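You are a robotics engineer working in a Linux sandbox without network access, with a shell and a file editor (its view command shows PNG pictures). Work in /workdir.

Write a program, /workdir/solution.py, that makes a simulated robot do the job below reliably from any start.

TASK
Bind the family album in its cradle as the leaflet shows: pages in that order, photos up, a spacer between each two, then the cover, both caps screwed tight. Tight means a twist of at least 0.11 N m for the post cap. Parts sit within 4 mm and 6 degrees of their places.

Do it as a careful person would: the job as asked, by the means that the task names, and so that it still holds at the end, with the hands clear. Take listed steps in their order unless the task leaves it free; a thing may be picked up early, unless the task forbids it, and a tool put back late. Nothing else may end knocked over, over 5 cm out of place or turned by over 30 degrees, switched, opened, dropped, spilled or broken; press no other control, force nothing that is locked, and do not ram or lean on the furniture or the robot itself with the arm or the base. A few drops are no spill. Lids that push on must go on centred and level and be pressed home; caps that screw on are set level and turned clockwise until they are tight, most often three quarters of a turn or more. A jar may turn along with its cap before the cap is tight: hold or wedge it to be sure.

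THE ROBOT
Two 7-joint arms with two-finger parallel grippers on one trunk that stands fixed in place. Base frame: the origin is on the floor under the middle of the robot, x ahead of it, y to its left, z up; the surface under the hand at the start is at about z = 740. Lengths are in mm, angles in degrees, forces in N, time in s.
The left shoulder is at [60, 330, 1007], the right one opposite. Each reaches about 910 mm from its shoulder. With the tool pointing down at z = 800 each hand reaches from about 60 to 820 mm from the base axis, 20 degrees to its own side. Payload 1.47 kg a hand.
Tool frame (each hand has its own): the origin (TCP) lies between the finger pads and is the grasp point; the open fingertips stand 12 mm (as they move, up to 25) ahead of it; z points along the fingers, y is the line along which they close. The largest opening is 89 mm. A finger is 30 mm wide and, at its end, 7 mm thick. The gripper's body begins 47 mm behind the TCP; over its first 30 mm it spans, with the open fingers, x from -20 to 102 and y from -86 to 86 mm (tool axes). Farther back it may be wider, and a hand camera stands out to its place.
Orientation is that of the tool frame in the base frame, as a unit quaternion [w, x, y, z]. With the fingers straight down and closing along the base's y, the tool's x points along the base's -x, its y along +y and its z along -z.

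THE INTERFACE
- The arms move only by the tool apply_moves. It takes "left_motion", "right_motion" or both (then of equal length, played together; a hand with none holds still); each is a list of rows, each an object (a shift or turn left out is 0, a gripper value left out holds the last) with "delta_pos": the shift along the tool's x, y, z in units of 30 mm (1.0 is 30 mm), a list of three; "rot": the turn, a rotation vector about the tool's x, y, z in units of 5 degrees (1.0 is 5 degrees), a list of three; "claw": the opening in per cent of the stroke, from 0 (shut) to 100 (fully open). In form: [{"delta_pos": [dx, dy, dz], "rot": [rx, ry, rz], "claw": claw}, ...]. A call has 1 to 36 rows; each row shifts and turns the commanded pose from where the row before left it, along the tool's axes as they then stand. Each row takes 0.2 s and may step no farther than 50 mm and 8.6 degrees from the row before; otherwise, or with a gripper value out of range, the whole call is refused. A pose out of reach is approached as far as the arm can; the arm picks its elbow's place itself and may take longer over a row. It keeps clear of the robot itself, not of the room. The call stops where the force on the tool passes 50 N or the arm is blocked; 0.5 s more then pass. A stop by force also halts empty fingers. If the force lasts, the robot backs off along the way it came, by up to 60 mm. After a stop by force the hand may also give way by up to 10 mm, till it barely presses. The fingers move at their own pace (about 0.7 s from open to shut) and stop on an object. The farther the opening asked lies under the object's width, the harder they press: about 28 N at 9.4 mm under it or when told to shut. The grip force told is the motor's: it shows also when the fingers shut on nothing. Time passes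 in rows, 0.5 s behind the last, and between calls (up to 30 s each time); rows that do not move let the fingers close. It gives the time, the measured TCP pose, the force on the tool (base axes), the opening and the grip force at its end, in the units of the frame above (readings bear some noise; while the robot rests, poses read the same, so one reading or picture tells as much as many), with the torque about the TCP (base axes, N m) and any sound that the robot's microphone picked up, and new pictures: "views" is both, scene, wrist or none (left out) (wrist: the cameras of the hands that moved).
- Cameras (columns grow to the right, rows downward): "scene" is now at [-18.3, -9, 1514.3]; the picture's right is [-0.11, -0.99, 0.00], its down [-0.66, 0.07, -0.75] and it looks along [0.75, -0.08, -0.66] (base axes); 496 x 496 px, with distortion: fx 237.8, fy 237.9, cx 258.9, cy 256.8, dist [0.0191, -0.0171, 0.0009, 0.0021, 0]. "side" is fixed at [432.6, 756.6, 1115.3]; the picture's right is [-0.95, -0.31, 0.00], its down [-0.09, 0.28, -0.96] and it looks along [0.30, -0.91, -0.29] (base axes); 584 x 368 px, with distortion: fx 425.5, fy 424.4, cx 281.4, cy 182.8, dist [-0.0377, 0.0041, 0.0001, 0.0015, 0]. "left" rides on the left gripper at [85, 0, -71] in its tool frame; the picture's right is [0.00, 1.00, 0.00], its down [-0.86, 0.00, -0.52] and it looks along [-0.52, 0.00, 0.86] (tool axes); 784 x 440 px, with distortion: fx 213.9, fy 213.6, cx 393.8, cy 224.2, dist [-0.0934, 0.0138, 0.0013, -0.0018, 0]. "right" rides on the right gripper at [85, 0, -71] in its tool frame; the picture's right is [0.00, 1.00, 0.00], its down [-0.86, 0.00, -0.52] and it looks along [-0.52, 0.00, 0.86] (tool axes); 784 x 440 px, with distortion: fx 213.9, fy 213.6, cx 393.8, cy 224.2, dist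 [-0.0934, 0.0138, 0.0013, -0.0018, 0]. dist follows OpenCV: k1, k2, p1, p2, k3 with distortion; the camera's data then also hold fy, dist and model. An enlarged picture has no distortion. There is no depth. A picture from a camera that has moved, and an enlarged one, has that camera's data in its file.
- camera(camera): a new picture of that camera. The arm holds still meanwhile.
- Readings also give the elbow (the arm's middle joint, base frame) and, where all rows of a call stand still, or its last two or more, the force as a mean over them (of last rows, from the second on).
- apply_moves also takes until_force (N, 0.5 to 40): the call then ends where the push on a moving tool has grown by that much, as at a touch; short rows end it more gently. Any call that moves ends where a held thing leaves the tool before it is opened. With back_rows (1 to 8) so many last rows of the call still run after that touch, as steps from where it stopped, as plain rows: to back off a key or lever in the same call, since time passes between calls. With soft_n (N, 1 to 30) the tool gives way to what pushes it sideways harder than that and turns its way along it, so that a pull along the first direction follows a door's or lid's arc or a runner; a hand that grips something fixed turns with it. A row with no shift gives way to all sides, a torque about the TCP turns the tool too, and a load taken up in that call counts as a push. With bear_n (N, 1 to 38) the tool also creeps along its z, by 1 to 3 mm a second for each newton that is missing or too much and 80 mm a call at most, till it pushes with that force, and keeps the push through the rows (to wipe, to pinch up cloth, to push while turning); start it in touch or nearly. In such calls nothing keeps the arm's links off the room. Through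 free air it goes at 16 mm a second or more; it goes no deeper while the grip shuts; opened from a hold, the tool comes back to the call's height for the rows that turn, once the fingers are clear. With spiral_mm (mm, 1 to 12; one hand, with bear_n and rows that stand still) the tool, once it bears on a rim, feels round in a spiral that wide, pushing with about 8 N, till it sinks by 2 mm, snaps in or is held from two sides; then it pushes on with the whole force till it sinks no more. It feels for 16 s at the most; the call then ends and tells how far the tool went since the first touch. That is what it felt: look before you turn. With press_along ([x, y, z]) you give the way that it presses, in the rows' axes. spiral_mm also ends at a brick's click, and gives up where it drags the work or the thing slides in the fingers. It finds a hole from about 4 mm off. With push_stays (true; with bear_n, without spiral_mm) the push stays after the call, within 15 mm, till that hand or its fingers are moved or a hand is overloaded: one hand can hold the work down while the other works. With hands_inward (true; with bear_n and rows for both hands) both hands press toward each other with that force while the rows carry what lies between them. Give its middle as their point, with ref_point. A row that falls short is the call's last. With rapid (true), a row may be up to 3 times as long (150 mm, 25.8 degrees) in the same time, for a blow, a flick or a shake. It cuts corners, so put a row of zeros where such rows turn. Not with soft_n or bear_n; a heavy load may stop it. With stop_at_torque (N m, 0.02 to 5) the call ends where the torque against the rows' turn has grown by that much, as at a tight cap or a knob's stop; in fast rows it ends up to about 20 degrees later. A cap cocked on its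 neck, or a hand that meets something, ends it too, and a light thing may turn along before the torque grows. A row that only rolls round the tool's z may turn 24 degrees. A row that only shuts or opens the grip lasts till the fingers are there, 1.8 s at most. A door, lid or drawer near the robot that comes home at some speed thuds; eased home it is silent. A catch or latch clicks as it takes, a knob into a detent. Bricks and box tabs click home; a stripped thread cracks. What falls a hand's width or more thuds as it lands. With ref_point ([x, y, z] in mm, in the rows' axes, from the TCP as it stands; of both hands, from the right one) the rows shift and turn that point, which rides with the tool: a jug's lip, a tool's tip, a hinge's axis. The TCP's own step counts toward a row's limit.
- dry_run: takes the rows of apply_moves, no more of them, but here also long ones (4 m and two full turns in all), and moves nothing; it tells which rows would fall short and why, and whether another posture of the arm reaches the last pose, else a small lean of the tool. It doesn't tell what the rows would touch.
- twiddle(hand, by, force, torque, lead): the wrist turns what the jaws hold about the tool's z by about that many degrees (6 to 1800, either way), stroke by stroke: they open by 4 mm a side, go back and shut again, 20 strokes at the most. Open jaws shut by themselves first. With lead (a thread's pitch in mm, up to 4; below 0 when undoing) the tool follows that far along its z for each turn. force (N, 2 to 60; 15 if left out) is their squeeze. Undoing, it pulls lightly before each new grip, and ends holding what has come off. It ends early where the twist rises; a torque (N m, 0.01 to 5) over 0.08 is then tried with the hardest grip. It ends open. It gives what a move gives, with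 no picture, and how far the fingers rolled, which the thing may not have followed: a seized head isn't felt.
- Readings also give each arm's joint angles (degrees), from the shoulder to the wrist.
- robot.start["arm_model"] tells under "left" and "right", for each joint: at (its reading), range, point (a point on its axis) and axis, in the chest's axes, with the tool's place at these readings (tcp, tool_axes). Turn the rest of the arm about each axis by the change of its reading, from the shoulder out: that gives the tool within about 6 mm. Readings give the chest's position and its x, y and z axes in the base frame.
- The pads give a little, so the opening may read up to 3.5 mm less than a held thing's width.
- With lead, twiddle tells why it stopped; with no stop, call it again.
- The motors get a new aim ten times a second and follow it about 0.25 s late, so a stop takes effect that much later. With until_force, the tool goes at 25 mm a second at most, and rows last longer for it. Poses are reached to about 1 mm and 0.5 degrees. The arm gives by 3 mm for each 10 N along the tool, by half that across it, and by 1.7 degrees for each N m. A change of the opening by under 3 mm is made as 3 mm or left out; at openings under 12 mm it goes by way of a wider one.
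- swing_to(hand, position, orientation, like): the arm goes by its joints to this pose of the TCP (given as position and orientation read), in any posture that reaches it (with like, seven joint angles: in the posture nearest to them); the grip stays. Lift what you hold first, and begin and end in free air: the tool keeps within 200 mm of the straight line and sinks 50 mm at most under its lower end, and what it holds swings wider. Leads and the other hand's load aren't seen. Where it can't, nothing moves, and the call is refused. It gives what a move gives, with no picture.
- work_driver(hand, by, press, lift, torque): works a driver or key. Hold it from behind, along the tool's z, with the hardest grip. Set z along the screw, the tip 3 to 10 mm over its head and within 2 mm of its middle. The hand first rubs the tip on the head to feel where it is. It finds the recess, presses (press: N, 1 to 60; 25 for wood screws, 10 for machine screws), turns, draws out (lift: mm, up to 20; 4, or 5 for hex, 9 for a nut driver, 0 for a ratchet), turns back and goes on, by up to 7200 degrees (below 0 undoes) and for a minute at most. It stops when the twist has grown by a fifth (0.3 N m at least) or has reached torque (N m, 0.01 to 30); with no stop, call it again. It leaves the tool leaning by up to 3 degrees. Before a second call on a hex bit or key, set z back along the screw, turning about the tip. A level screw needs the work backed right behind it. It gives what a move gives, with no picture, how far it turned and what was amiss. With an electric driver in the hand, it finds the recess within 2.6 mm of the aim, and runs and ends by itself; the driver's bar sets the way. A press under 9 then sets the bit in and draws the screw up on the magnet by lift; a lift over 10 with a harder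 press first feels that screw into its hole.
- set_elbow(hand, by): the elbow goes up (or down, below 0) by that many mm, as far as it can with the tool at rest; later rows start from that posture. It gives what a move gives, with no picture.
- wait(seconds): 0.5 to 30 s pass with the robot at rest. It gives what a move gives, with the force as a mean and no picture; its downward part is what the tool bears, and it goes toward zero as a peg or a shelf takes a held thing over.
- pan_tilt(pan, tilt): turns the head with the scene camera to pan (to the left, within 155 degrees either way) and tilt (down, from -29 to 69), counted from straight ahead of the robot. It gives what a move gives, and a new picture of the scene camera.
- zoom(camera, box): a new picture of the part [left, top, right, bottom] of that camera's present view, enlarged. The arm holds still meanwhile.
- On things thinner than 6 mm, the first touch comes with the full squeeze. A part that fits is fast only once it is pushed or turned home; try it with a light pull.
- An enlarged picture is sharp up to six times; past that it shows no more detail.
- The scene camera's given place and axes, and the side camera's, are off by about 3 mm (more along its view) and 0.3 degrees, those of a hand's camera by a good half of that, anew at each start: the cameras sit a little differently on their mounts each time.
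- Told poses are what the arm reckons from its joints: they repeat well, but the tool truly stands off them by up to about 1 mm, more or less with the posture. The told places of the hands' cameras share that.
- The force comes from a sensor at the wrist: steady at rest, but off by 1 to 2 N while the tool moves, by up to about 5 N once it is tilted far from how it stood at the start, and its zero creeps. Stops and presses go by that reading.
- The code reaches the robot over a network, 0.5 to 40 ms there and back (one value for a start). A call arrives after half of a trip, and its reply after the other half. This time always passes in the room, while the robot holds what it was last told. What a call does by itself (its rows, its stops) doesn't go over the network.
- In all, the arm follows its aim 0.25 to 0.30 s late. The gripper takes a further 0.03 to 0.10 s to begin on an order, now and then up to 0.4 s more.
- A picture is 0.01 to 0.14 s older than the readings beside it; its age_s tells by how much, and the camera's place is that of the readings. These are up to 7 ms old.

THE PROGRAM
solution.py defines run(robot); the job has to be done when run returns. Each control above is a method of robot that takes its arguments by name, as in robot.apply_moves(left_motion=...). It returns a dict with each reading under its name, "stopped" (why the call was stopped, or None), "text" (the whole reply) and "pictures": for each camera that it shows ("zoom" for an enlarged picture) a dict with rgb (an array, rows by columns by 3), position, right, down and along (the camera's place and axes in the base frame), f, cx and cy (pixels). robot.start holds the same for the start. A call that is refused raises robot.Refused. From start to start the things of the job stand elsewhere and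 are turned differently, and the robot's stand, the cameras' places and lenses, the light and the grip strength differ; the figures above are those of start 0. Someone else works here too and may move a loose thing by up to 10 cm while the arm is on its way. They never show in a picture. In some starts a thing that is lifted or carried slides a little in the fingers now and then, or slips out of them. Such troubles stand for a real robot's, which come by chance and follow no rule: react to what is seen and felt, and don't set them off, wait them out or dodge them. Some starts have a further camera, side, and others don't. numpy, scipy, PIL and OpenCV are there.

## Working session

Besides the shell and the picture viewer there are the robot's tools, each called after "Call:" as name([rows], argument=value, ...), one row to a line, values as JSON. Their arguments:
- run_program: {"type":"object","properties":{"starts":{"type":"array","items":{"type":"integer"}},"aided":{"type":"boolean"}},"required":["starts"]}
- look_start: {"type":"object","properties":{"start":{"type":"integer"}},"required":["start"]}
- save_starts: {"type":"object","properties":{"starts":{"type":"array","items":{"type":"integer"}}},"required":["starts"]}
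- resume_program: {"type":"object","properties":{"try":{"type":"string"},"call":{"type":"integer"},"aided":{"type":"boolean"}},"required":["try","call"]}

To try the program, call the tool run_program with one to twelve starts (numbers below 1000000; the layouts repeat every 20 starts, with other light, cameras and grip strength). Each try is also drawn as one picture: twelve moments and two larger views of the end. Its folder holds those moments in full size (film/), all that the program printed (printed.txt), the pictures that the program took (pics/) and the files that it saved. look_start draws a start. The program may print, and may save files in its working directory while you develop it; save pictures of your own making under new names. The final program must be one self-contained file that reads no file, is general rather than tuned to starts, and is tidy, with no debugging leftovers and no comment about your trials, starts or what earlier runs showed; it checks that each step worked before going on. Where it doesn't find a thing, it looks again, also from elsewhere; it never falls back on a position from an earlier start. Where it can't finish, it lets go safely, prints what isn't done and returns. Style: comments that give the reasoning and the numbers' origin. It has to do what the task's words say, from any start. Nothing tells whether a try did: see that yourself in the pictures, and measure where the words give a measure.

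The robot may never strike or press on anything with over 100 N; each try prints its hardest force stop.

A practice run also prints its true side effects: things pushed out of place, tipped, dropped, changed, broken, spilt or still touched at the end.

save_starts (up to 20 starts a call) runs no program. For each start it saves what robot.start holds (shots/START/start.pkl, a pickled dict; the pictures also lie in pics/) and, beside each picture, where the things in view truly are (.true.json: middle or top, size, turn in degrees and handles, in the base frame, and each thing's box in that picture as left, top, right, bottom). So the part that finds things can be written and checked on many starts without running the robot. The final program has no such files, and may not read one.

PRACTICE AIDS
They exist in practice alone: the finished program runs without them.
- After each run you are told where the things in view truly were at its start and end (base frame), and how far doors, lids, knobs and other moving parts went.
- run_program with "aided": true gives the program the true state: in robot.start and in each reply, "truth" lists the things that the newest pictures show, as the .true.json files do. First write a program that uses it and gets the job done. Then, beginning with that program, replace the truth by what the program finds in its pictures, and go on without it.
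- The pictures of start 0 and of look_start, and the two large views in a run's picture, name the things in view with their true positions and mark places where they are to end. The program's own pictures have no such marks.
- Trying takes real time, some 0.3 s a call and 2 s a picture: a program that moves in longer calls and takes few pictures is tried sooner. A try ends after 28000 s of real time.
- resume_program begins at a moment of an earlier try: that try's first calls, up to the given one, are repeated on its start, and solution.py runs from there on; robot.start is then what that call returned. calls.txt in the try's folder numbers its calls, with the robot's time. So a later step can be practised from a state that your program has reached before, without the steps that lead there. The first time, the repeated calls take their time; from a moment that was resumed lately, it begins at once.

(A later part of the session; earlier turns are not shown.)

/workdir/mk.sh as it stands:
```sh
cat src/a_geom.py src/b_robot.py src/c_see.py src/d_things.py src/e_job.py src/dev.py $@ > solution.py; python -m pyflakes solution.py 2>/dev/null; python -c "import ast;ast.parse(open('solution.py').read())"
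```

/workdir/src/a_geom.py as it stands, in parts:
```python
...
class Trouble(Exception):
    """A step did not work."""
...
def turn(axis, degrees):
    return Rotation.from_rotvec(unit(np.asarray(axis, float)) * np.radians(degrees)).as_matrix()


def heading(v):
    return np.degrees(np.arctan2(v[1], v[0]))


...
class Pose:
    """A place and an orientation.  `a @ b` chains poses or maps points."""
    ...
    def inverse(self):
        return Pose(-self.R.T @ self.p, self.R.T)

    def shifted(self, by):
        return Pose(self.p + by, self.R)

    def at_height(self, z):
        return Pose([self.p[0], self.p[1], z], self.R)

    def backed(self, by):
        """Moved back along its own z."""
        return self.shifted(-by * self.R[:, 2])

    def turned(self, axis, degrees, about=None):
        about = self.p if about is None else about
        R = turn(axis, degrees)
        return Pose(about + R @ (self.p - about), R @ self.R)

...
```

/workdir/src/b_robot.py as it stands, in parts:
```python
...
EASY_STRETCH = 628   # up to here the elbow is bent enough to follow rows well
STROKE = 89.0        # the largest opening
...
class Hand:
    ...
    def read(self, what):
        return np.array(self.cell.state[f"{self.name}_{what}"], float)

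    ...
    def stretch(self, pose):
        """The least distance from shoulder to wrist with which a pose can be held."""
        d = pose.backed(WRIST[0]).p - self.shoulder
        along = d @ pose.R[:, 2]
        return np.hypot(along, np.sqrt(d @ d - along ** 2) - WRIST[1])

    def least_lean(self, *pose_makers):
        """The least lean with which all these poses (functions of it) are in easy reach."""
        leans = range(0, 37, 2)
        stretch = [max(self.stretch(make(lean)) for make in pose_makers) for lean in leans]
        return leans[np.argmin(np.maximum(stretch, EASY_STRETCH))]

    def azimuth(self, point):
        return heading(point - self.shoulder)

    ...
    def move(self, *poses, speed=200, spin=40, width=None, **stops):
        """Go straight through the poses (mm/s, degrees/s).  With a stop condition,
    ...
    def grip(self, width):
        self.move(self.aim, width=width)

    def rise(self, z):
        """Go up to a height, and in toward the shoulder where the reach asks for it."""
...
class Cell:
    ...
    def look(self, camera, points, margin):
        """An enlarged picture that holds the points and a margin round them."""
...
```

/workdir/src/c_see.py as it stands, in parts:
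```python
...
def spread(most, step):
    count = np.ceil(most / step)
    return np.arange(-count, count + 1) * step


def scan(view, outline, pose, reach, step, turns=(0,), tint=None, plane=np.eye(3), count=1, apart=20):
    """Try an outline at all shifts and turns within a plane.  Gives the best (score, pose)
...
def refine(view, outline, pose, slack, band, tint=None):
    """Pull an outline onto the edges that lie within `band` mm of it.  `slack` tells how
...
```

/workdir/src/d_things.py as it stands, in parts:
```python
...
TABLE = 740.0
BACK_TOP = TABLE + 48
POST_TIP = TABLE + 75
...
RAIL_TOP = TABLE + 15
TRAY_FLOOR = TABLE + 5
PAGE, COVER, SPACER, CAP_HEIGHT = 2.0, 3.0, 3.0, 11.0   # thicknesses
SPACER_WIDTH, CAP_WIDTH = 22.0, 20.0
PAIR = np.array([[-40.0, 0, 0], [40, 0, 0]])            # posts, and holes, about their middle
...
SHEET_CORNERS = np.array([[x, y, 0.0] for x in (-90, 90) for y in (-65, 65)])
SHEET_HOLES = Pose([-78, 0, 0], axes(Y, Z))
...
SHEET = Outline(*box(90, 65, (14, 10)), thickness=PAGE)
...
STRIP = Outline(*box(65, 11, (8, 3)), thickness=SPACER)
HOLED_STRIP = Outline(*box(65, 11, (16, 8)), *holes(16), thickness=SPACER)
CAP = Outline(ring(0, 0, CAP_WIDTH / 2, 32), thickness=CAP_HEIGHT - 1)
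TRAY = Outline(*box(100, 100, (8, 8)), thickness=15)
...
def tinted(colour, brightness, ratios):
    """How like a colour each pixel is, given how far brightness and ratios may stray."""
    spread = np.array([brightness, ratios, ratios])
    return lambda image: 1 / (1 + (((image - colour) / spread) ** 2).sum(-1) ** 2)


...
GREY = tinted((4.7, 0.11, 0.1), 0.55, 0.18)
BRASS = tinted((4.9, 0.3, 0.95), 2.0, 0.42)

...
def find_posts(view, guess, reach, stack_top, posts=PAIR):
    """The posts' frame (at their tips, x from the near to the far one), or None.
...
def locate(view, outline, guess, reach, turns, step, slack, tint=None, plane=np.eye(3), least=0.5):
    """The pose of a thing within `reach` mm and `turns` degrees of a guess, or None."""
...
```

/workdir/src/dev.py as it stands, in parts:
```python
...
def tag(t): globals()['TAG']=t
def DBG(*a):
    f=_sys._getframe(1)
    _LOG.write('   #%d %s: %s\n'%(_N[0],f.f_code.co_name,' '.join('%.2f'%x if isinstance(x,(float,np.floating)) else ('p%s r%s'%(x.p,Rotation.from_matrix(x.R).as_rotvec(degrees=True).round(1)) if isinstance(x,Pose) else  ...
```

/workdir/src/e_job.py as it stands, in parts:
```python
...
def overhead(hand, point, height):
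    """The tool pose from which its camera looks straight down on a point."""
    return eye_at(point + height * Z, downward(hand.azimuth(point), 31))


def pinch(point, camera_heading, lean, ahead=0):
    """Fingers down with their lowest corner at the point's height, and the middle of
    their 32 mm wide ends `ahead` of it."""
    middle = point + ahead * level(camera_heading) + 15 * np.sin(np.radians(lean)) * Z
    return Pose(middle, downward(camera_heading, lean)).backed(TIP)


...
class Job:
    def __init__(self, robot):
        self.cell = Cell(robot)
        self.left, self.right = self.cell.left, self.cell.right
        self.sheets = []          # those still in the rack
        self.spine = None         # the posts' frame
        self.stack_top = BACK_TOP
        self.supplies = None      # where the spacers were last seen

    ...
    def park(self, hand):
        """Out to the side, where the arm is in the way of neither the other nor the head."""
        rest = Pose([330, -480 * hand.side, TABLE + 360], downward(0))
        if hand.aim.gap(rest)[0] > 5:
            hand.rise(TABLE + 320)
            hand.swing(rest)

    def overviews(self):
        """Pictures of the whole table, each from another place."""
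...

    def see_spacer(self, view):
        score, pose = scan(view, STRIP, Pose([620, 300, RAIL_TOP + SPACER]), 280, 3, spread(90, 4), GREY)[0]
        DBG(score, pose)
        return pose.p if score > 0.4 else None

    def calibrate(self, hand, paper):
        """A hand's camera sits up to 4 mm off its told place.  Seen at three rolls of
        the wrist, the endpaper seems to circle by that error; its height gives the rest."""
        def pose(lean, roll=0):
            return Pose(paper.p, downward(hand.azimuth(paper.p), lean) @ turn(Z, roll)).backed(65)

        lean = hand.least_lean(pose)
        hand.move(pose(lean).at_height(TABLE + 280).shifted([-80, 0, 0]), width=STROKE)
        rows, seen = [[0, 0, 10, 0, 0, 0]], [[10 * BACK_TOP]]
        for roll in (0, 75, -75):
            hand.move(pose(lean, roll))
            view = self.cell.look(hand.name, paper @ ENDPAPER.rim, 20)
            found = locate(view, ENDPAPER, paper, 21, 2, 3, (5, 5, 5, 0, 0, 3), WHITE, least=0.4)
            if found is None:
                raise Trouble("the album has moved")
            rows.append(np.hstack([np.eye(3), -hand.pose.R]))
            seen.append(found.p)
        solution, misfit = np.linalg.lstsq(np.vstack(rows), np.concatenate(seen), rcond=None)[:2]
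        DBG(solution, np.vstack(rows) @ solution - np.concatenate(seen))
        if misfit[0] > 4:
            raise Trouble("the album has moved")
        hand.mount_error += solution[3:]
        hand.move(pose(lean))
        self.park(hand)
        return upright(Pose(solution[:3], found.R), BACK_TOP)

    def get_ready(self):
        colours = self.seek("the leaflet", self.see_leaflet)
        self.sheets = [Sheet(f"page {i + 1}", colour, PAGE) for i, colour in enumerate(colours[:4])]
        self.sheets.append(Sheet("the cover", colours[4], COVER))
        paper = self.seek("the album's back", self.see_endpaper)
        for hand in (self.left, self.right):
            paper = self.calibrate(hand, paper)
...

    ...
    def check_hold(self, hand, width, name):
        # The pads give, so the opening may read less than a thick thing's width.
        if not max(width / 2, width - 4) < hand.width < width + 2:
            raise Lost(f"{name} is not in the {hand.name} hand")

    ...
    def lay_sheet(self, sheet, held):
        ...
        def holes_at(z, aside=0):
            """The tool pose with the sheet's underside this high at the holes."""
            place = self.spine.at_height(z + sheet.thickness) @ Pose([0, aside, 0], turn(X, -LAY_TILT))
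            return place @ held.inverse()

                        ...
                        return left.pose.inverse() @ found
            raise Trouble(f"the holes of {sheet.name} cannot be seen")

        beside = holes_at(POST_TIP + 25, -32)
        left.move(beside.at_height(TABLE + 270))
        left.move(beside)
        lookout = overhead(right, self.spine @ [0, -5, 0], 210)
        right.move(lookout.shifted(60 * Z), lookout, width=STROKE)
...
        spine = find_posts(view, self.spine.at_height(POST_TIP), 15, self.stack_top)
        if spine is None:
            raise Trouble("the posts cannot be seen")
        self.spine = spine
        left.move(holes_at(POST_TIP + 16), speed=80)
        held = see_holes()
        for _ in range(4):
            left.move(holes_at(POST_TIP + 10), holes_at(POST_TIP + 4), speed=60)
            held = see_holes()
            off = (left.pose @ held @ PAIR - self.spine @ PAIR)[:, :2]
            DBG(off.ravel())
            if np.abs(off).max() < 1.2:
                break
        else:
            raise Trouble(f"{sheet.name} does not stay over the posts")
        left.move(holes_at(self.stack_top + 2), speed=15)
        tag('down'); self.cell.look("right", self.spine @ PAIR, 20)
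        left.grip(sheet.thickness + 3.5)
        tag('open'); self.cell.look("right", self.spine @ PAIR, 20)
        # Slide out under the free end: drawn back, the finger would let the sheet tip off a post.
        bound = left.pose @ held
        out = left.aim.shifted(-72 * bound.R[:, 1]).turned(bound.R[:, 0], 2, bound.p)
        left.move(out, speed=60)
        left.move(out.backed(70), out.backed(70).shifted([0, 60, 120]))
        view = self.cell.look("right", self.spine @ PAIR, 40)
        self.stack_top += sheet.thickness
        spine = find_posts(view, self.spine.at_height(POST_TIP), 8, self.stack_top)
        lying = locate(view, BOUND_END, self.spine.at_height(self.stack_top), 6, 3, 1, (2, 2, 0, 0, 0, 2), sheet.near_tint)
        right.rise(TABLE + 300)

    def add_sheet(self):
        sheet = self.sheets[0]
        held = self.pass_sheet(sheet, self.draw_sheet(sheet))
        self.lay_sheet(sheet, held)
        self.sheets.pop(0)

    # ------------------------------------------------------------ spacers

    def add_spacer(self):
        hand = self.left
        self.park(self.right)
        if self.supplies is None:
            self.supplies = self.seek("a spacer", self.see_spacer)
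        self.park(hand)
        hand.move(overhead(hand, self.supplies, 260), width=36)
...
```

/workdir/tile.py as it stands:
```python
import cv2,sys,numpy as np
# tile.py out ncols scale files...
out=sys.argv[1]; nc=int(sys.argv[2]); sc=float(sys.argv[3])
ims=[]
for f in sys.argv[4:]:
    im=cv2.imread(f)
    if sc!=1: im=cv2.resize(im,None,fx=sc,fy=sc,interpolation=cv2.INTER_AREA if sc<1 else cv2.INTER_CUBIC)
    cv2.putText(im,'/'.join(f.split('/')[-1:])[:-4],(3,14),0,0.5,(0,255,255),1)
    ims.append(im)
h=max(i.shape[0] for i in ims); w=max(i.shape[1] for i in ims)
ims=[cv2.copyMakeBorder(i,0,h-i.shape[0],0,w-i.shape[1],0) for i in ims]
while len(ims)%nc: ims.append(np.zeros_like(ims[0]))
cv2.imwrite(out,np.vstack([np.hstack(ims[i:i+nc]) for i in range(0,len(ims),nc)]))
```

```bash
cd /workdir; python - <<'E'
s=open('src/e_job.py').read()
a=s.index("    # ------------------------------------------------------------ spacers")
s=s[:a]+'''    # ------------------------------------------------------------ spacers and caps

    def lookouts(self):
        """Spots over which to look for a small part: the tray, then all round the album."""
        if self.tray is not None:
            yield self.tray
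        for view in itertools.islice(self.overviews(), 2):
            score, tray = scan(view, TRAY, Pose([620, 200, RAIL_TOP]), 320, 5, spread(45, 3), WOOD)[0]
            DBG(score, tray)
            if score > 0.4:
                self.tray = tray.p
                yield self.tray
        for x, y in ((-130, 0), (-130, 200), (50, 250), (0, 0)):
            yield (self.spine.at_height(RAIL_TOP)).p + [x, y, 0]

    def find_part(self, name, outline, top, turns, tint):
        """A loose spacer or cap, and the picture that shows it."""
        hand = self.left
        self.park(self.right)
        for spot in self.lookouts():
            lookout = overhead(hand, spot, 260)
            if hand.aim.R[2, 2] > -0.6:
                self.park(hand)
            hand.rise(lookout.p[2])
            hand.move(lookout, width=STROKE)
            view = self.cell.look("left", spot, 170)
            for score, pose in scan(view, outline, Pose(spot).at_height(top), 170, 2.5, turns, tint, count=3):
                pose, share = refine(view, outline, pose, (3, 3, 0, 0, 0, 3 * (len(turns) > 1)), 4, tint)
                DBG(score, share, pose)
                if score > 0.5 and share > 0.75 and np.abs(self.spine.inverse() @ pose.p - [0, 0, -50]).max() > 60:
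                    return pose, view
        raise Trouble(f"{name} cannot be found")

    def pick(self, name, grasp, width):
        hand = self.left
        hand.move(grasp.shifted(14 * Z), speed=80)
        if hand.move(grasp, until_force=4):
            raise Trouble(f"the fingers met something beside {name}")
        hand.grip(0)
        self.check_hold(hand, width, name)
        at_grip = hand.pose
        hand.move(hand.aim.shifted(25 * Z), speed=60)
        hand.rise(POST_TIP + 60)
        self.check_hold(hand, width, name)
        return at_grip.inverse()

    def see_posts(self, camera, reach, posts=PAIR):
        view = self.cell.look(camera, self.spine @ posts, reach + 8)
        spine = find_posts(view, self.spine.at_height(POST_TIP), reach, self.stack_top, posts)
        if spine is None:
            raise Trouble("the posts cannot be seen")
        self.spine = spine

    def add_spacer(self):
        hand = self.left
        strip, _ = self.find_part("a spacer", STRIP, RAIL_TOP + SPACER, spread(90, 2.5), GREY)
        along = (heading(strip.R[:, 0]) + 90) % 180 - 90
        strip = Pose(strip.p, turn(Z, along))

        def grasp(lean):
            return pinch(strip.p - (SPACER + 2.5 + lean / 6) * Z, heading(strip.R[:, 0]), lean)

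        lean = hand.least_lean(grasp, lambda lean: pinch(self.spine.p + 15 * Z, heading(self.spine.R[:, 0]), lean))
        hand.move(grasp(lean).shifted([-20, 0, 45]), width=36)
        view = self.cell.look("left", strip @ STRIP.rim, 20)
        strip = locate(view, HOLED_STRIP, strip, 12, 4, 1.5, (3, 3, 2, 0, 0, 3), GREY)
        if strip is None:
            raise Trouble("the spacer has moved")
        strip = strip.at_height(RAIL_TOP + SPACER)
        held = self.pick("the spacer", grasp(lean), SPACER_WIDTH) @ strip

        def strip_at(z, x=0, y=0):
            return self.spine.at_height(z + SPACER) @ Pose([x, y, 0]) @ held.inverse()

        def see_strip(reach):
            guess = hand.pose @ held
            view = self.cell.look("left", guess @ STRIP.rim, 12)
            found = locate(view, HOLED_STRIP, guess, (reach, 2), 0, 1, (3, 1, 3, 0, 4, 1), GREY, guess.R, 0.35)
            if found is None:
                raise Trouble("the spacer cannot be seen in the hand")
            return hand.pose.inverse() @ found

        hand.move(strip_at(POST_TIP + 30, -60, 24))
        self.check_hold(hand, SPACER_WIDTH, "the spacer")
        self.see_posts("left", 12)
        held = see_strip(10)
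        for _ in range(4):
            hand.move(strip_at(POST_TIP + 12), strip_at(POST_TIP + 5), speed=80)
            held = see_strip(5)
            off = (hand.pose @ held @ PAIR - self.spine @ PAIR)[:, :2]
            DBG(off.ravel())
            if np.abs(off).max() < 0.9:
                break
        goal = strip_at(self.stack_top + 4.5 + lean / 6)
        touched = hand.move(goal, speed=15, until_force=3)
        DBG(touched, hand.pose.p - goal.p)
        hand.grip(SPACER_WIDTH + 5)
        hand.move(hand.aim.shifted(30 * Z), speed=80)
        self.stack_top += SPACER
        hand.move(strip_at(POST_TIP + 30, -60, 10), width=60)
        view = self.cell.look("left", self.spine @ STRIP.rim, 12)
        spine = find_posts(view, self.spine.at_height(POST_TIP), 8, self.stack_top)
        lying = locate(view, STRIP, self.spine.at_height(self.stack_top), 6, 3, 1, (2, 2, 2, 0, 0, 2), GREY)

    def add_cap(self, index):
        hand = self.left
        bare = PAIR[:index + 1]   # the far post is capped first
        post = self.spine @ PAIR[index]
        facing = hand.azimuth(post)
        cap, view = self.find_part("a cap", CAP, TRAY_FLOOR + CAP_HEIGHT, (0,), BRASS)
        tray = locate(view, TRAY, Pose(self.tray), 60, 45, 4, (4, 4, 0, 0, 0, 3), WOOD, least=0.35)
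        along = 0 if tray is None else heading(tray.R[:, 0])

        def grasp(lean):
            return pinch(cap.p - (CAP_HEIGHT - 3) * Z, along, lean, 8)

        lean = hand.least_lean(grasp, *[lambda lean, way=way: pinch(post, facing + way, lean, 8) for way in (-45, 45)])
        hand.move(grasp(lean).shifted([-10, 0, 40]), width=34)
        cap = locate(self.cell.look("left", cap.p, 30), CAP, cap, 14, 0, 1, (2, 2, 0, 0, 0, 0), BRASS)
        if cap is None:
            raise Trouble("the cap has moved")
        held = self.pick("the cap", grasp(lean), CAP_WIDTH) @ Pose(cap.p, turn(Z, along))
        held.p[1] = 0

        def cap_at(z, x=0, y=0):
            return Pose(self.spine @ PAIR[index], turn(Z, facing)).at_height(z + CAP_HEIGHT) @ Pose([x, y, 0]) @ held.inverse()

        hand.move(cap_at(POST_TIP + 25, -50, 0))
        self.check_hold(hand, CAP_WIDTH, "the cap")
        self.see_posts("left", 8, PAIR[index:index + 1])
        guess = hand.pose @ held
        found = locate(self.cell.look("left", guess.p, 20), CAP, guess, (6, 1), 0, 0.7, (2, 1, 1, 0, 0, 0), BRASS, guess.R, 0.3)
        if found is None:
            raise Trouble("the cap cannot be seen in the hand")
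        held = hand.pose.inverse() @ found
        hand.move(cap_at(POST_TIP + 12), cap_at(POST_TIP + 3), speed=60)
        tag('over'); self.cell.look("left", self.spine @ PAIR[index], 25)
        touched = hand.move(cap_at(POST_TIP - 7), speed=10, until_force=2)
        cap = hand.pose @ held
        DBG(touched, cap.p - CAP_HEIGHT * Z, self.spine @ PAIR[index])
        tag('set'); self.cell.look("left", self.spine @ PAIR[index], 25)
        self.tighten(cap.p, facing, lean)
        hand.move(hand.aim.shifted(40 * Z), speed=80)
        tag('tight'); self.cell.look("left", self.spine @ PAIR[index], 25)

    def tighten(self, axis, facing, lean):
        hand = self.left
        axis = Pose(axis).at_height(self.stack_top + 3.5).p

        def stroke(start, end):
            return [pinch(axis, facing + way, lean, 8) for way in np.linspace(start, end, int(abs(end - start) / 8) + 2)]

        half = 60 if max(hand.stretch(pose) for pose in stroke(60, -60)) < EASY_STRETCH + 5 else 45
        way = 0
        for count in range(30):
            hand.grip(CAP_WIDTH + 8)
            hand.move(*stroke(way, half), spin=43)
            hand.grip(0)
            self.check_hold(hand, CAP_WIDTH, "the cap")
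            rest = hand.read("ft_torque")[2]
            tight = hand.move(*stroke(half, -half)[1:], spin=43, stop_at_torque=0.16)
            way = (heading(hand.aim.R[:, 0]) - facing + 180) % 360 - 180
            DBG(count, tight, way, hand.read("ft_torque")[2] - rest)
            if tight:
                break
        else:
            raise Trouble("the cap does not get tight")
        hand.grip(CAP_WIDTH + 8)


def run(robot):
    job = Job(robot)
    job.get_ready()
    for i in range(5):
        if 0 < i < 4:
            job.add_spacer()
        job.add_sheet()
    job.add_cap(1)
    job.add_cap(0)
    job.park(job.left)
    job.park(job.right)
'''
a=s.index("    def see_spacer(self, view):"); b=s.index("    def calibrate(")
s=s[:a]+s[b:]
s=s.replace("self.supplies = None      # where the spacers were last seen","self.tray = None          # where its middle was last seen")
s=s.replace('''        view = self.cell.look("right", self.spine @ PAIR, 25)
        spine = find_posts(view, self.spine.at_height(POST_TIP), 15, self.stack_top)
        if spine is None:
            raise Trouble("the posts cannot be seen")
        self.spine = spine
''','''        self.see_posts("right", 15)
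''')
s=s.replace("if np.abs(off).max() < 1.2:\n                break\n        else:","if np.abs(off).max() < 0.9:\n                break\n        else:")
s=s.replace("left.move(holes_at(self.stack_top + 2), speed=15)","left.move(holes_at(max(self.stack_top + 2, BACK_TOP + 9)), speed=15)")
a=s.index("        # Slide out under the free end"); b=s.index('        view = self.cell.look("right", self.spine @ PAIR, 40)')
s=s[:a]+'''        # Slide out under the free end's near corner.  Drawn straight back, the finger would
        # let the sheet tip off a post; drawn along the sheet, it would drag the album.
        bound = left.pose @ held
        out = left.aim.shifted(bound.R @ [-45, -38, 0]).turned(bound.R[:, 0], 1.5, bound.p)
        left.move(out, speed=100)
        left.move(out.backed(30), out.backed(50).shifted([0, 60, 120]))
'''+s[b:]
open('src/e_job.py','w').write(s)
s=open('src/d_things.py').read()
s=s.replace("BRASS = tinted(","WOOD = tinted((5.3, 0.17, 0.33), 0.6, 0.22)\nBRASS = tinted(")
open('src/d_things.py','w').write(s)
E
sh mk.sh
```

```text
(no output)
```

Call:
run_program(starts=[0], aided=true)

```text
start 0: the program crashed; ended at 127 s after 87 calls; force stops 0; side effects: none; picture: runs/019_start0/film.png
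truly, at the start (base frame, mm): album page middle [642.0, -303.0, 840.0], turned -7.0 degrees; spacer strip middle [722.0, 285.0, 756.0], turned -90.0 degrees; album page middle [725.0, -312.0, 840.0], turned -7.0 degrees; spacer strip middle [722.0, 230.0, 756.0], turned -90.0 degrees; album page middle [600.0, -298.0, 840.0], turned -7.0 degrees; spacer strip middle [722.0, 175.0, 756.0], turned -90.0 degrees; album page middle [685.0, -307.0, 840.0], turned -7.0 degrees; album cover middle [761.0, -316.0, 840.0], turned 173.0 degrees; post cap middle [621.0, 265.0, 750.0], turned 124.0 degrees; post cap middle [632.0, 195.0, 750.0], turned 90.0 degrees; page rack middle [678.0, -307.0, 758.0], turned -97.0 degrees; album back middle [710.0, -30.0, 800.0], turned -90.0 degrees; binding cradle middle [710.0, -30.0, 765.0], turned -90.0 degrees; binding tray middle [700.0, 230.0, 747.0], turned -90.0 degrees
truly, at the end (base frame, mm): album page middle [707.0, -32.0, 791.0], turned -91.0 degrees; spacer strip middle [722.0, 285.0, 756.0], turned -90.0 degrees; album page middle [725.0, -312.0, 840.0], turned -7.0 degrees; spacer strip middle [707.0, 117.0, 748.0], turned 102.0 degrees; album page middle [600.0, -298.0, 840.0], turned -7.0 degrees; spacer strip middle [722.0, 175.0, 756.0], turned -90.0 degrees; album page middle [685.0, -307.0, 840.0], turned -7.0 degrees; album cover middle [761.0, -316.0, 840.0], turned -3.0 degrees; post cap middle [621.0, 265.0, 750.0], turned 124.0 degrees; post cap middle [632.0, 195.0, 750.0], turned 90.0 degrees; album back middle [709.0, -32.0, 800.0], turned -90.0 degrees; binding cradle middle [710.0, -30.0, 765.0], turned -90.0 degrees; binding tray middle [700.0, 230.0, 747.0], turned -90.0 degrees; album leaflet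 middle [1003.0, -6.0, 873.0], turned -107.0 degrees; page rack middle [678.0, -307.0, 758.0], turned -97.0 degrees
Traceback (most recent call last):
  File "solution.py", line 1060, in run
    job.add_spacer()
    ~~~~~~~~~~~~~~^^
  File "solution.py", line 972, in add_spacer
    hand.move(strip_at(POST_TIP + 12), strip_at(POST_TIP + 5), speed=80)
    ~~~~~~~~~^^^^^^^^^^^^^^^^^^^^^^^^^^^^^^^^^^^^^^^^^^^^^^^^^^^^^^^^^^^
  File "solution.py", line 229, in move
    self.arrive(part[-1][1], stopped)
    ~~~~~~~~~~~^^^^^^^^^^^^^^^^^^^^^^
  File "solution.py", line 236, in arrive
    raise Trouble(f"the {self.name} hand did not get to {goal.p.round()}: "
<run_path>.Trouble: the left hand did not get to [708.  46. 844.]: stopped in row 1 (left hand): the held thing left the tool; the commanded pose is now the measured one
```

```bash
cd /workdir; awk '/#14/{f=1} f' runs/019_start0/log.txt | grep -v -e rise -e swing -e draw_sheet: -e pass_sheet: | sed 's/ q\[[^]]*\]//; s/<add_sheet:[0-9]*//; s/<run:[0-9]*//' | cut -c1-190; ls runs/019_start0/film; python tile.py v/a.png 3 0.6 runs/019_start0/019*.jpg runs/019_start0/02[1-9]*.jpg; tail -5 runs/019_start0/calls.txt | cut -c1-300
```

```text
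   #14 find_posts: 0.80 1.00 p[711.77  47.18 816.15] r[ 0.   0.  -0.2]
54 t92 l lay_sheet:852 p[656.3, -69.2, 850.9] F[-1.1, 0.1, 1.3] T[0.04, 0.22, 0.04] w2.0 g24   
   #15 locate: see_holes 0.50 0.98 p[712.21  47.8  834.35] r[-9.2  0.2 -0.2] moved p[ 0.88 -0.06  1.76] r[-0.  -0.  -0.2]
   #15 see_holes: 1.00 p[ 0.91 -0.06  2.14] r[-0.  -0.  -0.2]
56 t93 l lay_sheet:855 p[655.2, -69.9, 836.4] F[-1.0, 0.2, 0.6] T[0.01, 0.09, 0.02] w2.0 g24   
   #16 locate: see_holes 0.41 0.96 p[711.25  46.85 819.86] r[-9.1  0.2 -0.2] moved p[-0.13 -0.13 -0.66] r[ 0.  -0.   0.1]
   #16 see_holes: 1.00 p[-0.18 -0.04 -0.59] r[0.  0.  0.1]
   #16 lay_sheet: [-0.58 -0.25 -0.58 -0.22]
58 t96 l lay_sheet:863 p[655.1, -70.2, 815.3] F[-0.8, 0.0, 0.5] T[0.01, 0.1, 0.02] w2.0 g24   
60 t97 l lay_sheet:865 p[655.1, -70.1, 815.3] F[-0.8, 0.3, 0.8] T[0.05, 0.16, 0.0] w6.0 g0   
62 t98 l lay_sheet:871 p[610.5, -107.2, 817.4] F[-0.5, 0.5, 0.5] T[0.03, 0.08, -0.03] w5.6 g0   
63 t100 l lay_sheet:872 p[561.2, -36.9, 936.5] F[-0.6, 0.4, 1.0] T[0.04, 0.14, -0.05] w5.6 g0   
   #19 find_posts: 0.43 0.95 p[711.12  45.16 814.15] r[ 0.   0.  -0.2]
   #19 locate: lay_sheet 0.56 0.93 p[710.7   44.98 790.  ] r[ 0.   0.  -0.9] moved p[-1.06 -2.21  0.  ] r[ 0.   0.  -0.7]
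   #20 lookouts: 0.55 p[705. 235. 755.] r[0. 0. 3.]
73 t114 l find_part:909<add_spacer:940 p[669.0, 240.4, 911.1] F[-0.2, 0.5, 1.5] T[-0.04, 0.05, -0.03] w88.8 g0   
   #21 find_part: 0.71 1.00 p[722.97 229.89 758.  ] r[ 0.   0.  -0.1]
75 t116 l add_spacer:948 p[701.3, 230.0, 822.1] F[-0.1, -0.8, 0.9] T[0.1, -0.01, 0.0] w36.0 g0   
   #22 locate: add_spacer 0.70 1.00 p[722.56 229.51 757.65] r[ 0.   0.  -0.2] moved p[-0.41 -0.37 -0.35] r[ 0.   0.  -0.1]
77 t117 l pick:920<add_spacer:954 p[720.8, 229.6, 792.0] F[-0.3, -0.2, 0.8] T[0.04, -0.04, 0.0] w36.0 g0   
78 t118 l pick:921<add_spacer:954 p[721.0, 229.3, 777.3] F[-0.3, -0.6, 1.0] T[0.09, -0.03, 0.01] w36.0 g0   
79 t119 l pick:923<add_spacer:954 p[721.0, 229.3, 777.0] F[-0.3, -0.6, 1.0] T[0.08, -0.02, 0.01] w22.0 g27   
80 t120 l pick:926<add_spacer:954 p[720.6, 229.6, 801.7] F[0.0, -0.5, 0.0] T[0.08, 0.0, 0.01] w22.0 g28   
82 t124 l add_spacer:967 p[651.1, 71.1, 867.3] F[-0.1, -0.5, 0.5] T[0.06, 0.01, -0.01] w22.0 g28   
   #23 find_posts: 0.54 1.00 p[709.53  45.87 813.73] r[ 0.   0.  -0.3]
   #24 locate: see_strip 0.50 0.91 p[652.27  71.59 846.56] r[ 0.   1.  -0.3] moved p[-0.39  0.28 -1.74] r[ 0.   1.  -0.1]
85 t126 l add_spacer:972 p[709.0, 46.0, 844.5] F[-0.3, -0.2, 0.4] T[0.03, -0.03, 0.0] w22.0 g28   
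   #25 locate: see_strip 0.50 0.90 p[710.83  46.27 823.54] r[-0.1 -0.8 -0. ] moved p[ 0.29 -0.18 -0.24] r[ 0.  -0.7  0.2]
   #25 add_spacer: [1.3  0.19 1.29 0.62]
87 t127 l add_spacer:972 p[709.6, 46.2, 848.0] F[-0.4, -0.1, 0.1] T[0.04, -0.05, -0.01] w0.0 g22  stopped in row 1 (left hand): the held thing left the tool; the commanded pose is now the me
00_0s.png
01_10s.png
02_18s.png
03_32s.png
04_44s.png
05_52s.png
06_64s.png
07_78s.png
08_91s.png
09_104s.png
10_116s.png
11_127s.png
83 123.9 s zoom
84 124.0 s zoom
85 125.9 s apply_moves
86 126.0 s zoom
87 126.8 s apply_moves
```

View /workdir/v/a.png

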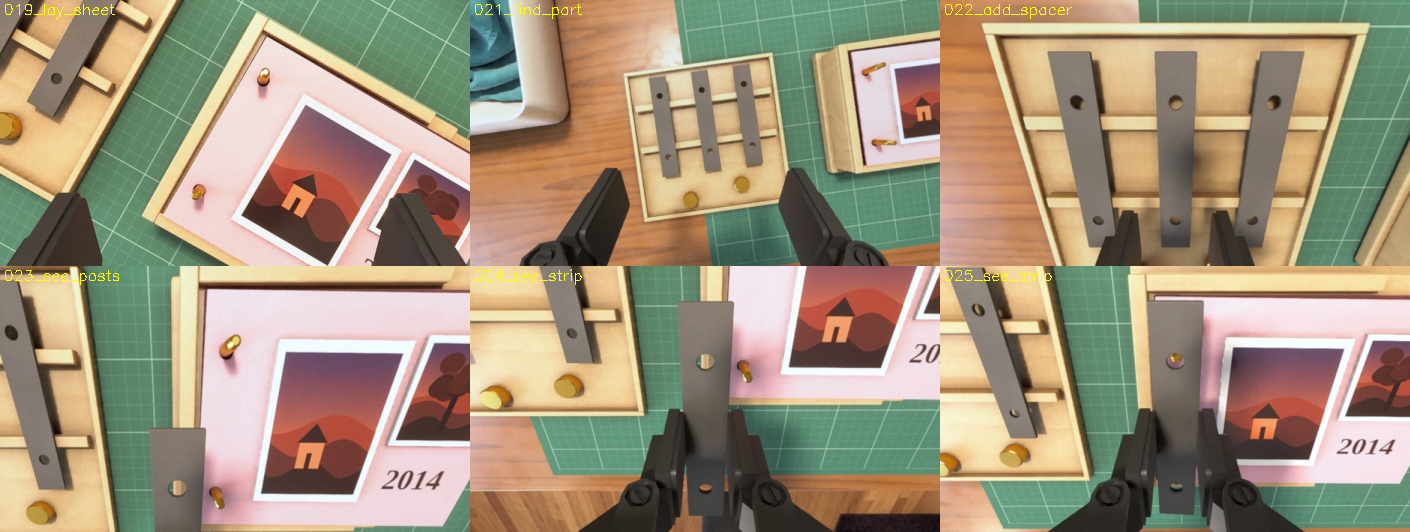

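View /workdir/runs/019_start0/film.png

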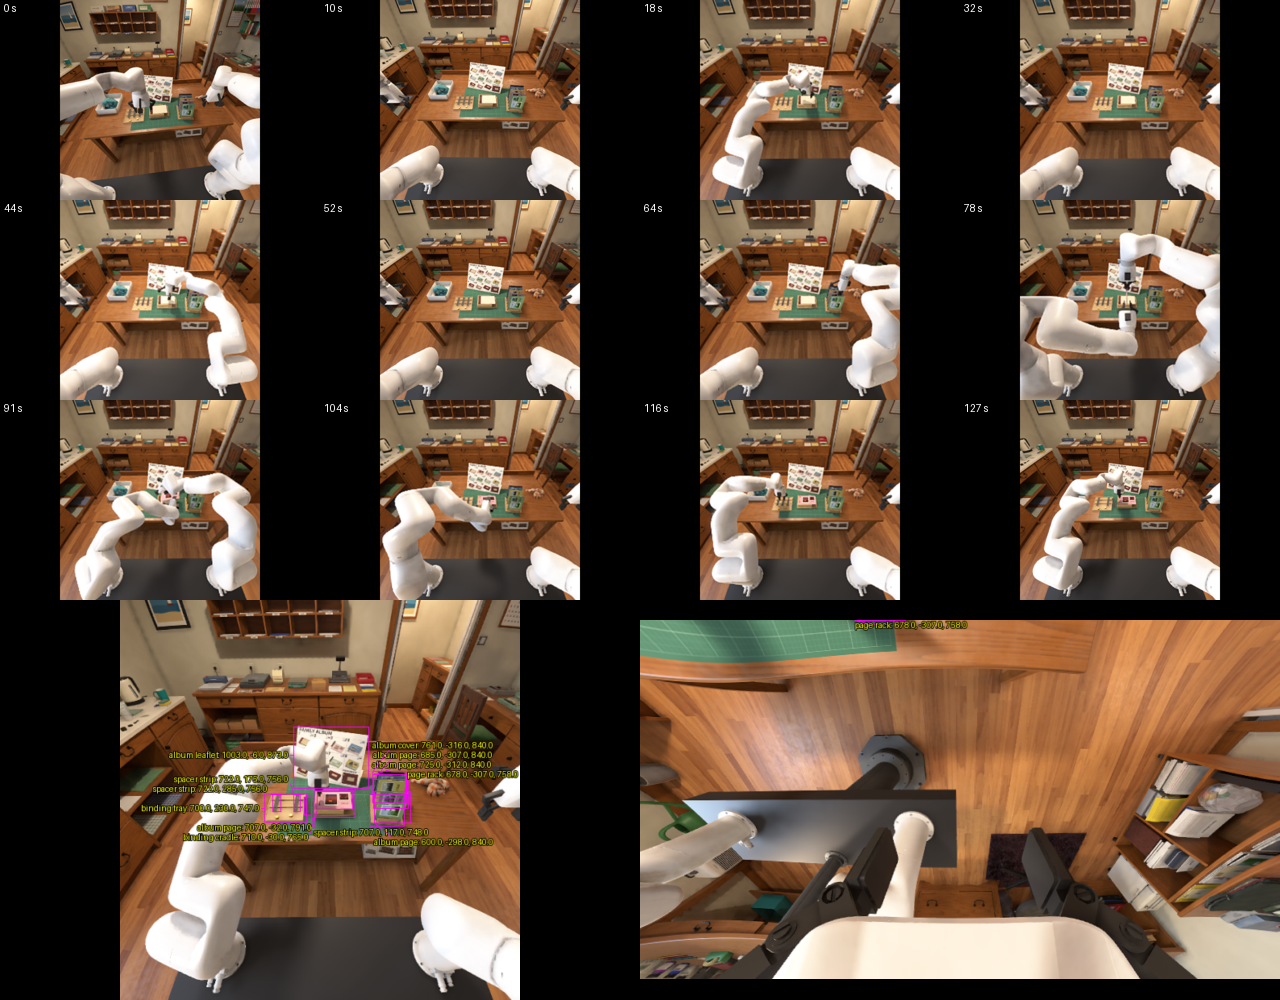

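```bash
cd /workdir; python - <<'E'
s=open('src/e_job.py').read()
s=s.replace("(SPACER + 2.5 + lean / 6) * Z","(SPACER + 7.5) * Z").replace("goal = strip_at(self.stack_top + 4.5 + lean / 6)","goal = strip_at(self.stack_top + 9)")
a=s.index("        # Slide out under the free end"); b=s.index('        view = self.cell.look("right", self.spine @ PAIR, 40)')
s=s[:a]+'''        # Slide out under the free end: drawn back, the finger would let the sheet tip off a post.
        bound = left.pose @ held
        out = left.aim.shifted(-76 * bound.R[:, 1]).turned(bound.R[:, 0], 2, bound.p)
        left.move(out, speed=200)
        left.move(out.backed(70), out.backed(70).shifted([0, 60, 120]))
'''+s[b:]
s=s.replace("        self.spine = paper @ Pose([0, 88.4, POST_TIP - BACK_TOP])","        self.home = self.spine = paper @ Pose([0, 88.4, POST_TIP - BACK_TOP])")
s=s.replace("        self.sheets.pop(0)\n",'''        self.top = self.sheets.pop(0)

    def square_up(self):
        """The finger drags the loose album a little with each sheet: push it home again."""
        hand = self.right
        self.park(self.left)
        for _ in range(4):
            guess = self.spine.at_height(self.stack_top) @ SHEET_HOLES.inverse()
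            hand.rise(TABLE + 200)
            hand.move(overhead(hand, guess.p, 210), width=STROKE)
            view = self.cell.look("right", guess @ SHEET_CORNERS, 20)
            cover = locate(view, SHEET, guess, 15, 4, 2, (3, 3, 0, 0, 0, 3), self.top.near_tint, least=0.35)
            if cover is None:
                raise Trouble("the album cannot be seen")
            self.spine = (cover @ SHEET_HOLES).at_height(POST_TIP)
            creep = (self.home.inverse() @ self.spine.p)[1]
            DBG(self.home.inverse() @ self.spine)
            if creep > -1.2:
                return

            def behind(y):
                """The fingers' sides at the free end of a sheet that lies at y."""
                return pinch((self.home @ [0, y - 168 - 16, 0]) + (BACK_TOP + 1 - POST_TIP) * Z,
                             heading(self.home.R[:, 1]), 0)

            hand.move(behind(creep - 8).shifted(35 * Z), width=70)
            if hand.move(behind(creep - 8), until_force=4):
                raise Trouble("the fingers met something beside the album")
            hand.move(behind(0.5), speed=10, until_force=3)
            hand.move(behind(-8), behind(-8).shifted(40 * Z), speed=80)
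        raise Trouble("the album does not go home in its cradle")
''')
s=s.replace("    job.add_cap(1)\n    job.add_cap(0)\n","    job.square_up()\n    job.add_cap(1)\n    job.add_cap(0)\n    job.square_up()\n")
open('src/e_job.py','w').write(s)
E
sh mk.sh; cat > lg.sh <<'E'
# lg.sh run from-pattern : compact log
awk -v p="$2" '$0~p{f=1} f' $1/log.txt | grep -v -e ' rise' -e ' swing' | sed 's/ q\[[^]]*\]//; s/<add_sheet:[0-9]*//; s/<run:[0-9]*//; s/(left hand): //; s/; the commanded.*//' | cut -c1-${3:-170}
E
```

```text
(no output)
```

Call:
run_program(starts=[0], aided=true)

```text
start 0: the program crashed; ended at 370 s after 260 calls; force stops 0; side effects: none; picture: runs/020_start0/film.png
truly, at the start (base frame, mm): album page middle [642.0, -303.0, 840.0], turned -7.0 degrees; spacer strip middle [722.0, 285.0, 756.0], turned -90.0 degrees; album page middle [725.0, -312.0, 840.0], turned -7.0 degrees; spacer strip middle [722.0, 230.0, 756.0], turned -90.0 degrees; album page middle [600.0, -298.0, 840.0], turned -7.0 degrees; spacer strip middle [722.0, 175.0, 756.0], turned -90.0 degrees; album page middle [685.0, -307.0, 840.0], turned -7.0 degrees; album cover middle [761.0, -316.0, 840.0], turned 173.0 degrees; post cap middle [621.0, 265.0, 750.0], turned 124.0 degrees; post cap middle [632.0, 195.0, 750.0], turned 90.0 degrees; page rack middle [678.0, -307.0, 758.0], turned -97.0 degrees; album back middle [710.0, -30.0, 800.0], turned -90.0 degrees; binding cradle middle [710.0, -30.0, 765.0], turned -90.0 degrees; binding tray middle [700.0, 230.0, 747.0], turned -90.0 degrees
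truly, at the end (base frame, mm): album page middle [710.0, -36.0, 790.0], turned -89.0 degrees; spacer strip middle [709.0, 42.0, 801.0], turned -89.0 degrees; album page middle [711.0, -35.0, 795.0], turned -89.0 degrees; spacer strip middle [709.0, 43.0, 791.0], turned -90.0 degrees; album page middle [710.0, -36.0, 800.0], turned -89.0 degrees; spacer strip middle [710.0, 43.0, 796.0], turned -89.0 degrees; album page middle [710.0, -36.0, 803.0], turned -89.0 degrees; album cover middle [690.0, 328.0, 755.0], turned -130.0 degrees; post cap middle [621.0, 265.0, 750.0], turned 124.0 degrees; post cap middle [632.0, 195.0, 750.0], turned 90.0 degrees; binding tray middle [700.0, 230.0, 747.0], turned -90.0 degrees; album back middle [711.0, -35.0, 800.0], turned -89.0 degrees; binding cradle middle [710.0, -30.0, 765.0], turned -90.0 degrees
Traceback (most recent call last):
  File "solution.py", line 1090, in run
    job.add_sheet()
    ~~~~~~~~~~~~~^^
  File "solution.py", line 880, in add_sheet
    held = self.pass_sheet(sheet, self.draw_sheet(sheet))
  File "solution.py", line 809, in pass_sheet
    self.park(left)
    ~~~~~~~~~^^^^^^
  File "solution.py", line 679, in park
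    hand.swing(rest)
    ~~~~~~~~~~^^^^^^
  File "solution.py", line 204, in swing
    self.arrive(pose, reply["stopped"])
    ~~~~~~~~~~~^^^^^^^^^^^^^^^^^^^^^^^^
  File "solution.py", line 236, in arrive
    raise Trouble(f"the {self.name} hand did not get to {goal.p.round()}: "
<run_path>.Trouble: the left hand did not get to [ 330.  480. 1100.]: stopped (right hand): the held thing left the tool; the commanded pose is now the measured one
```

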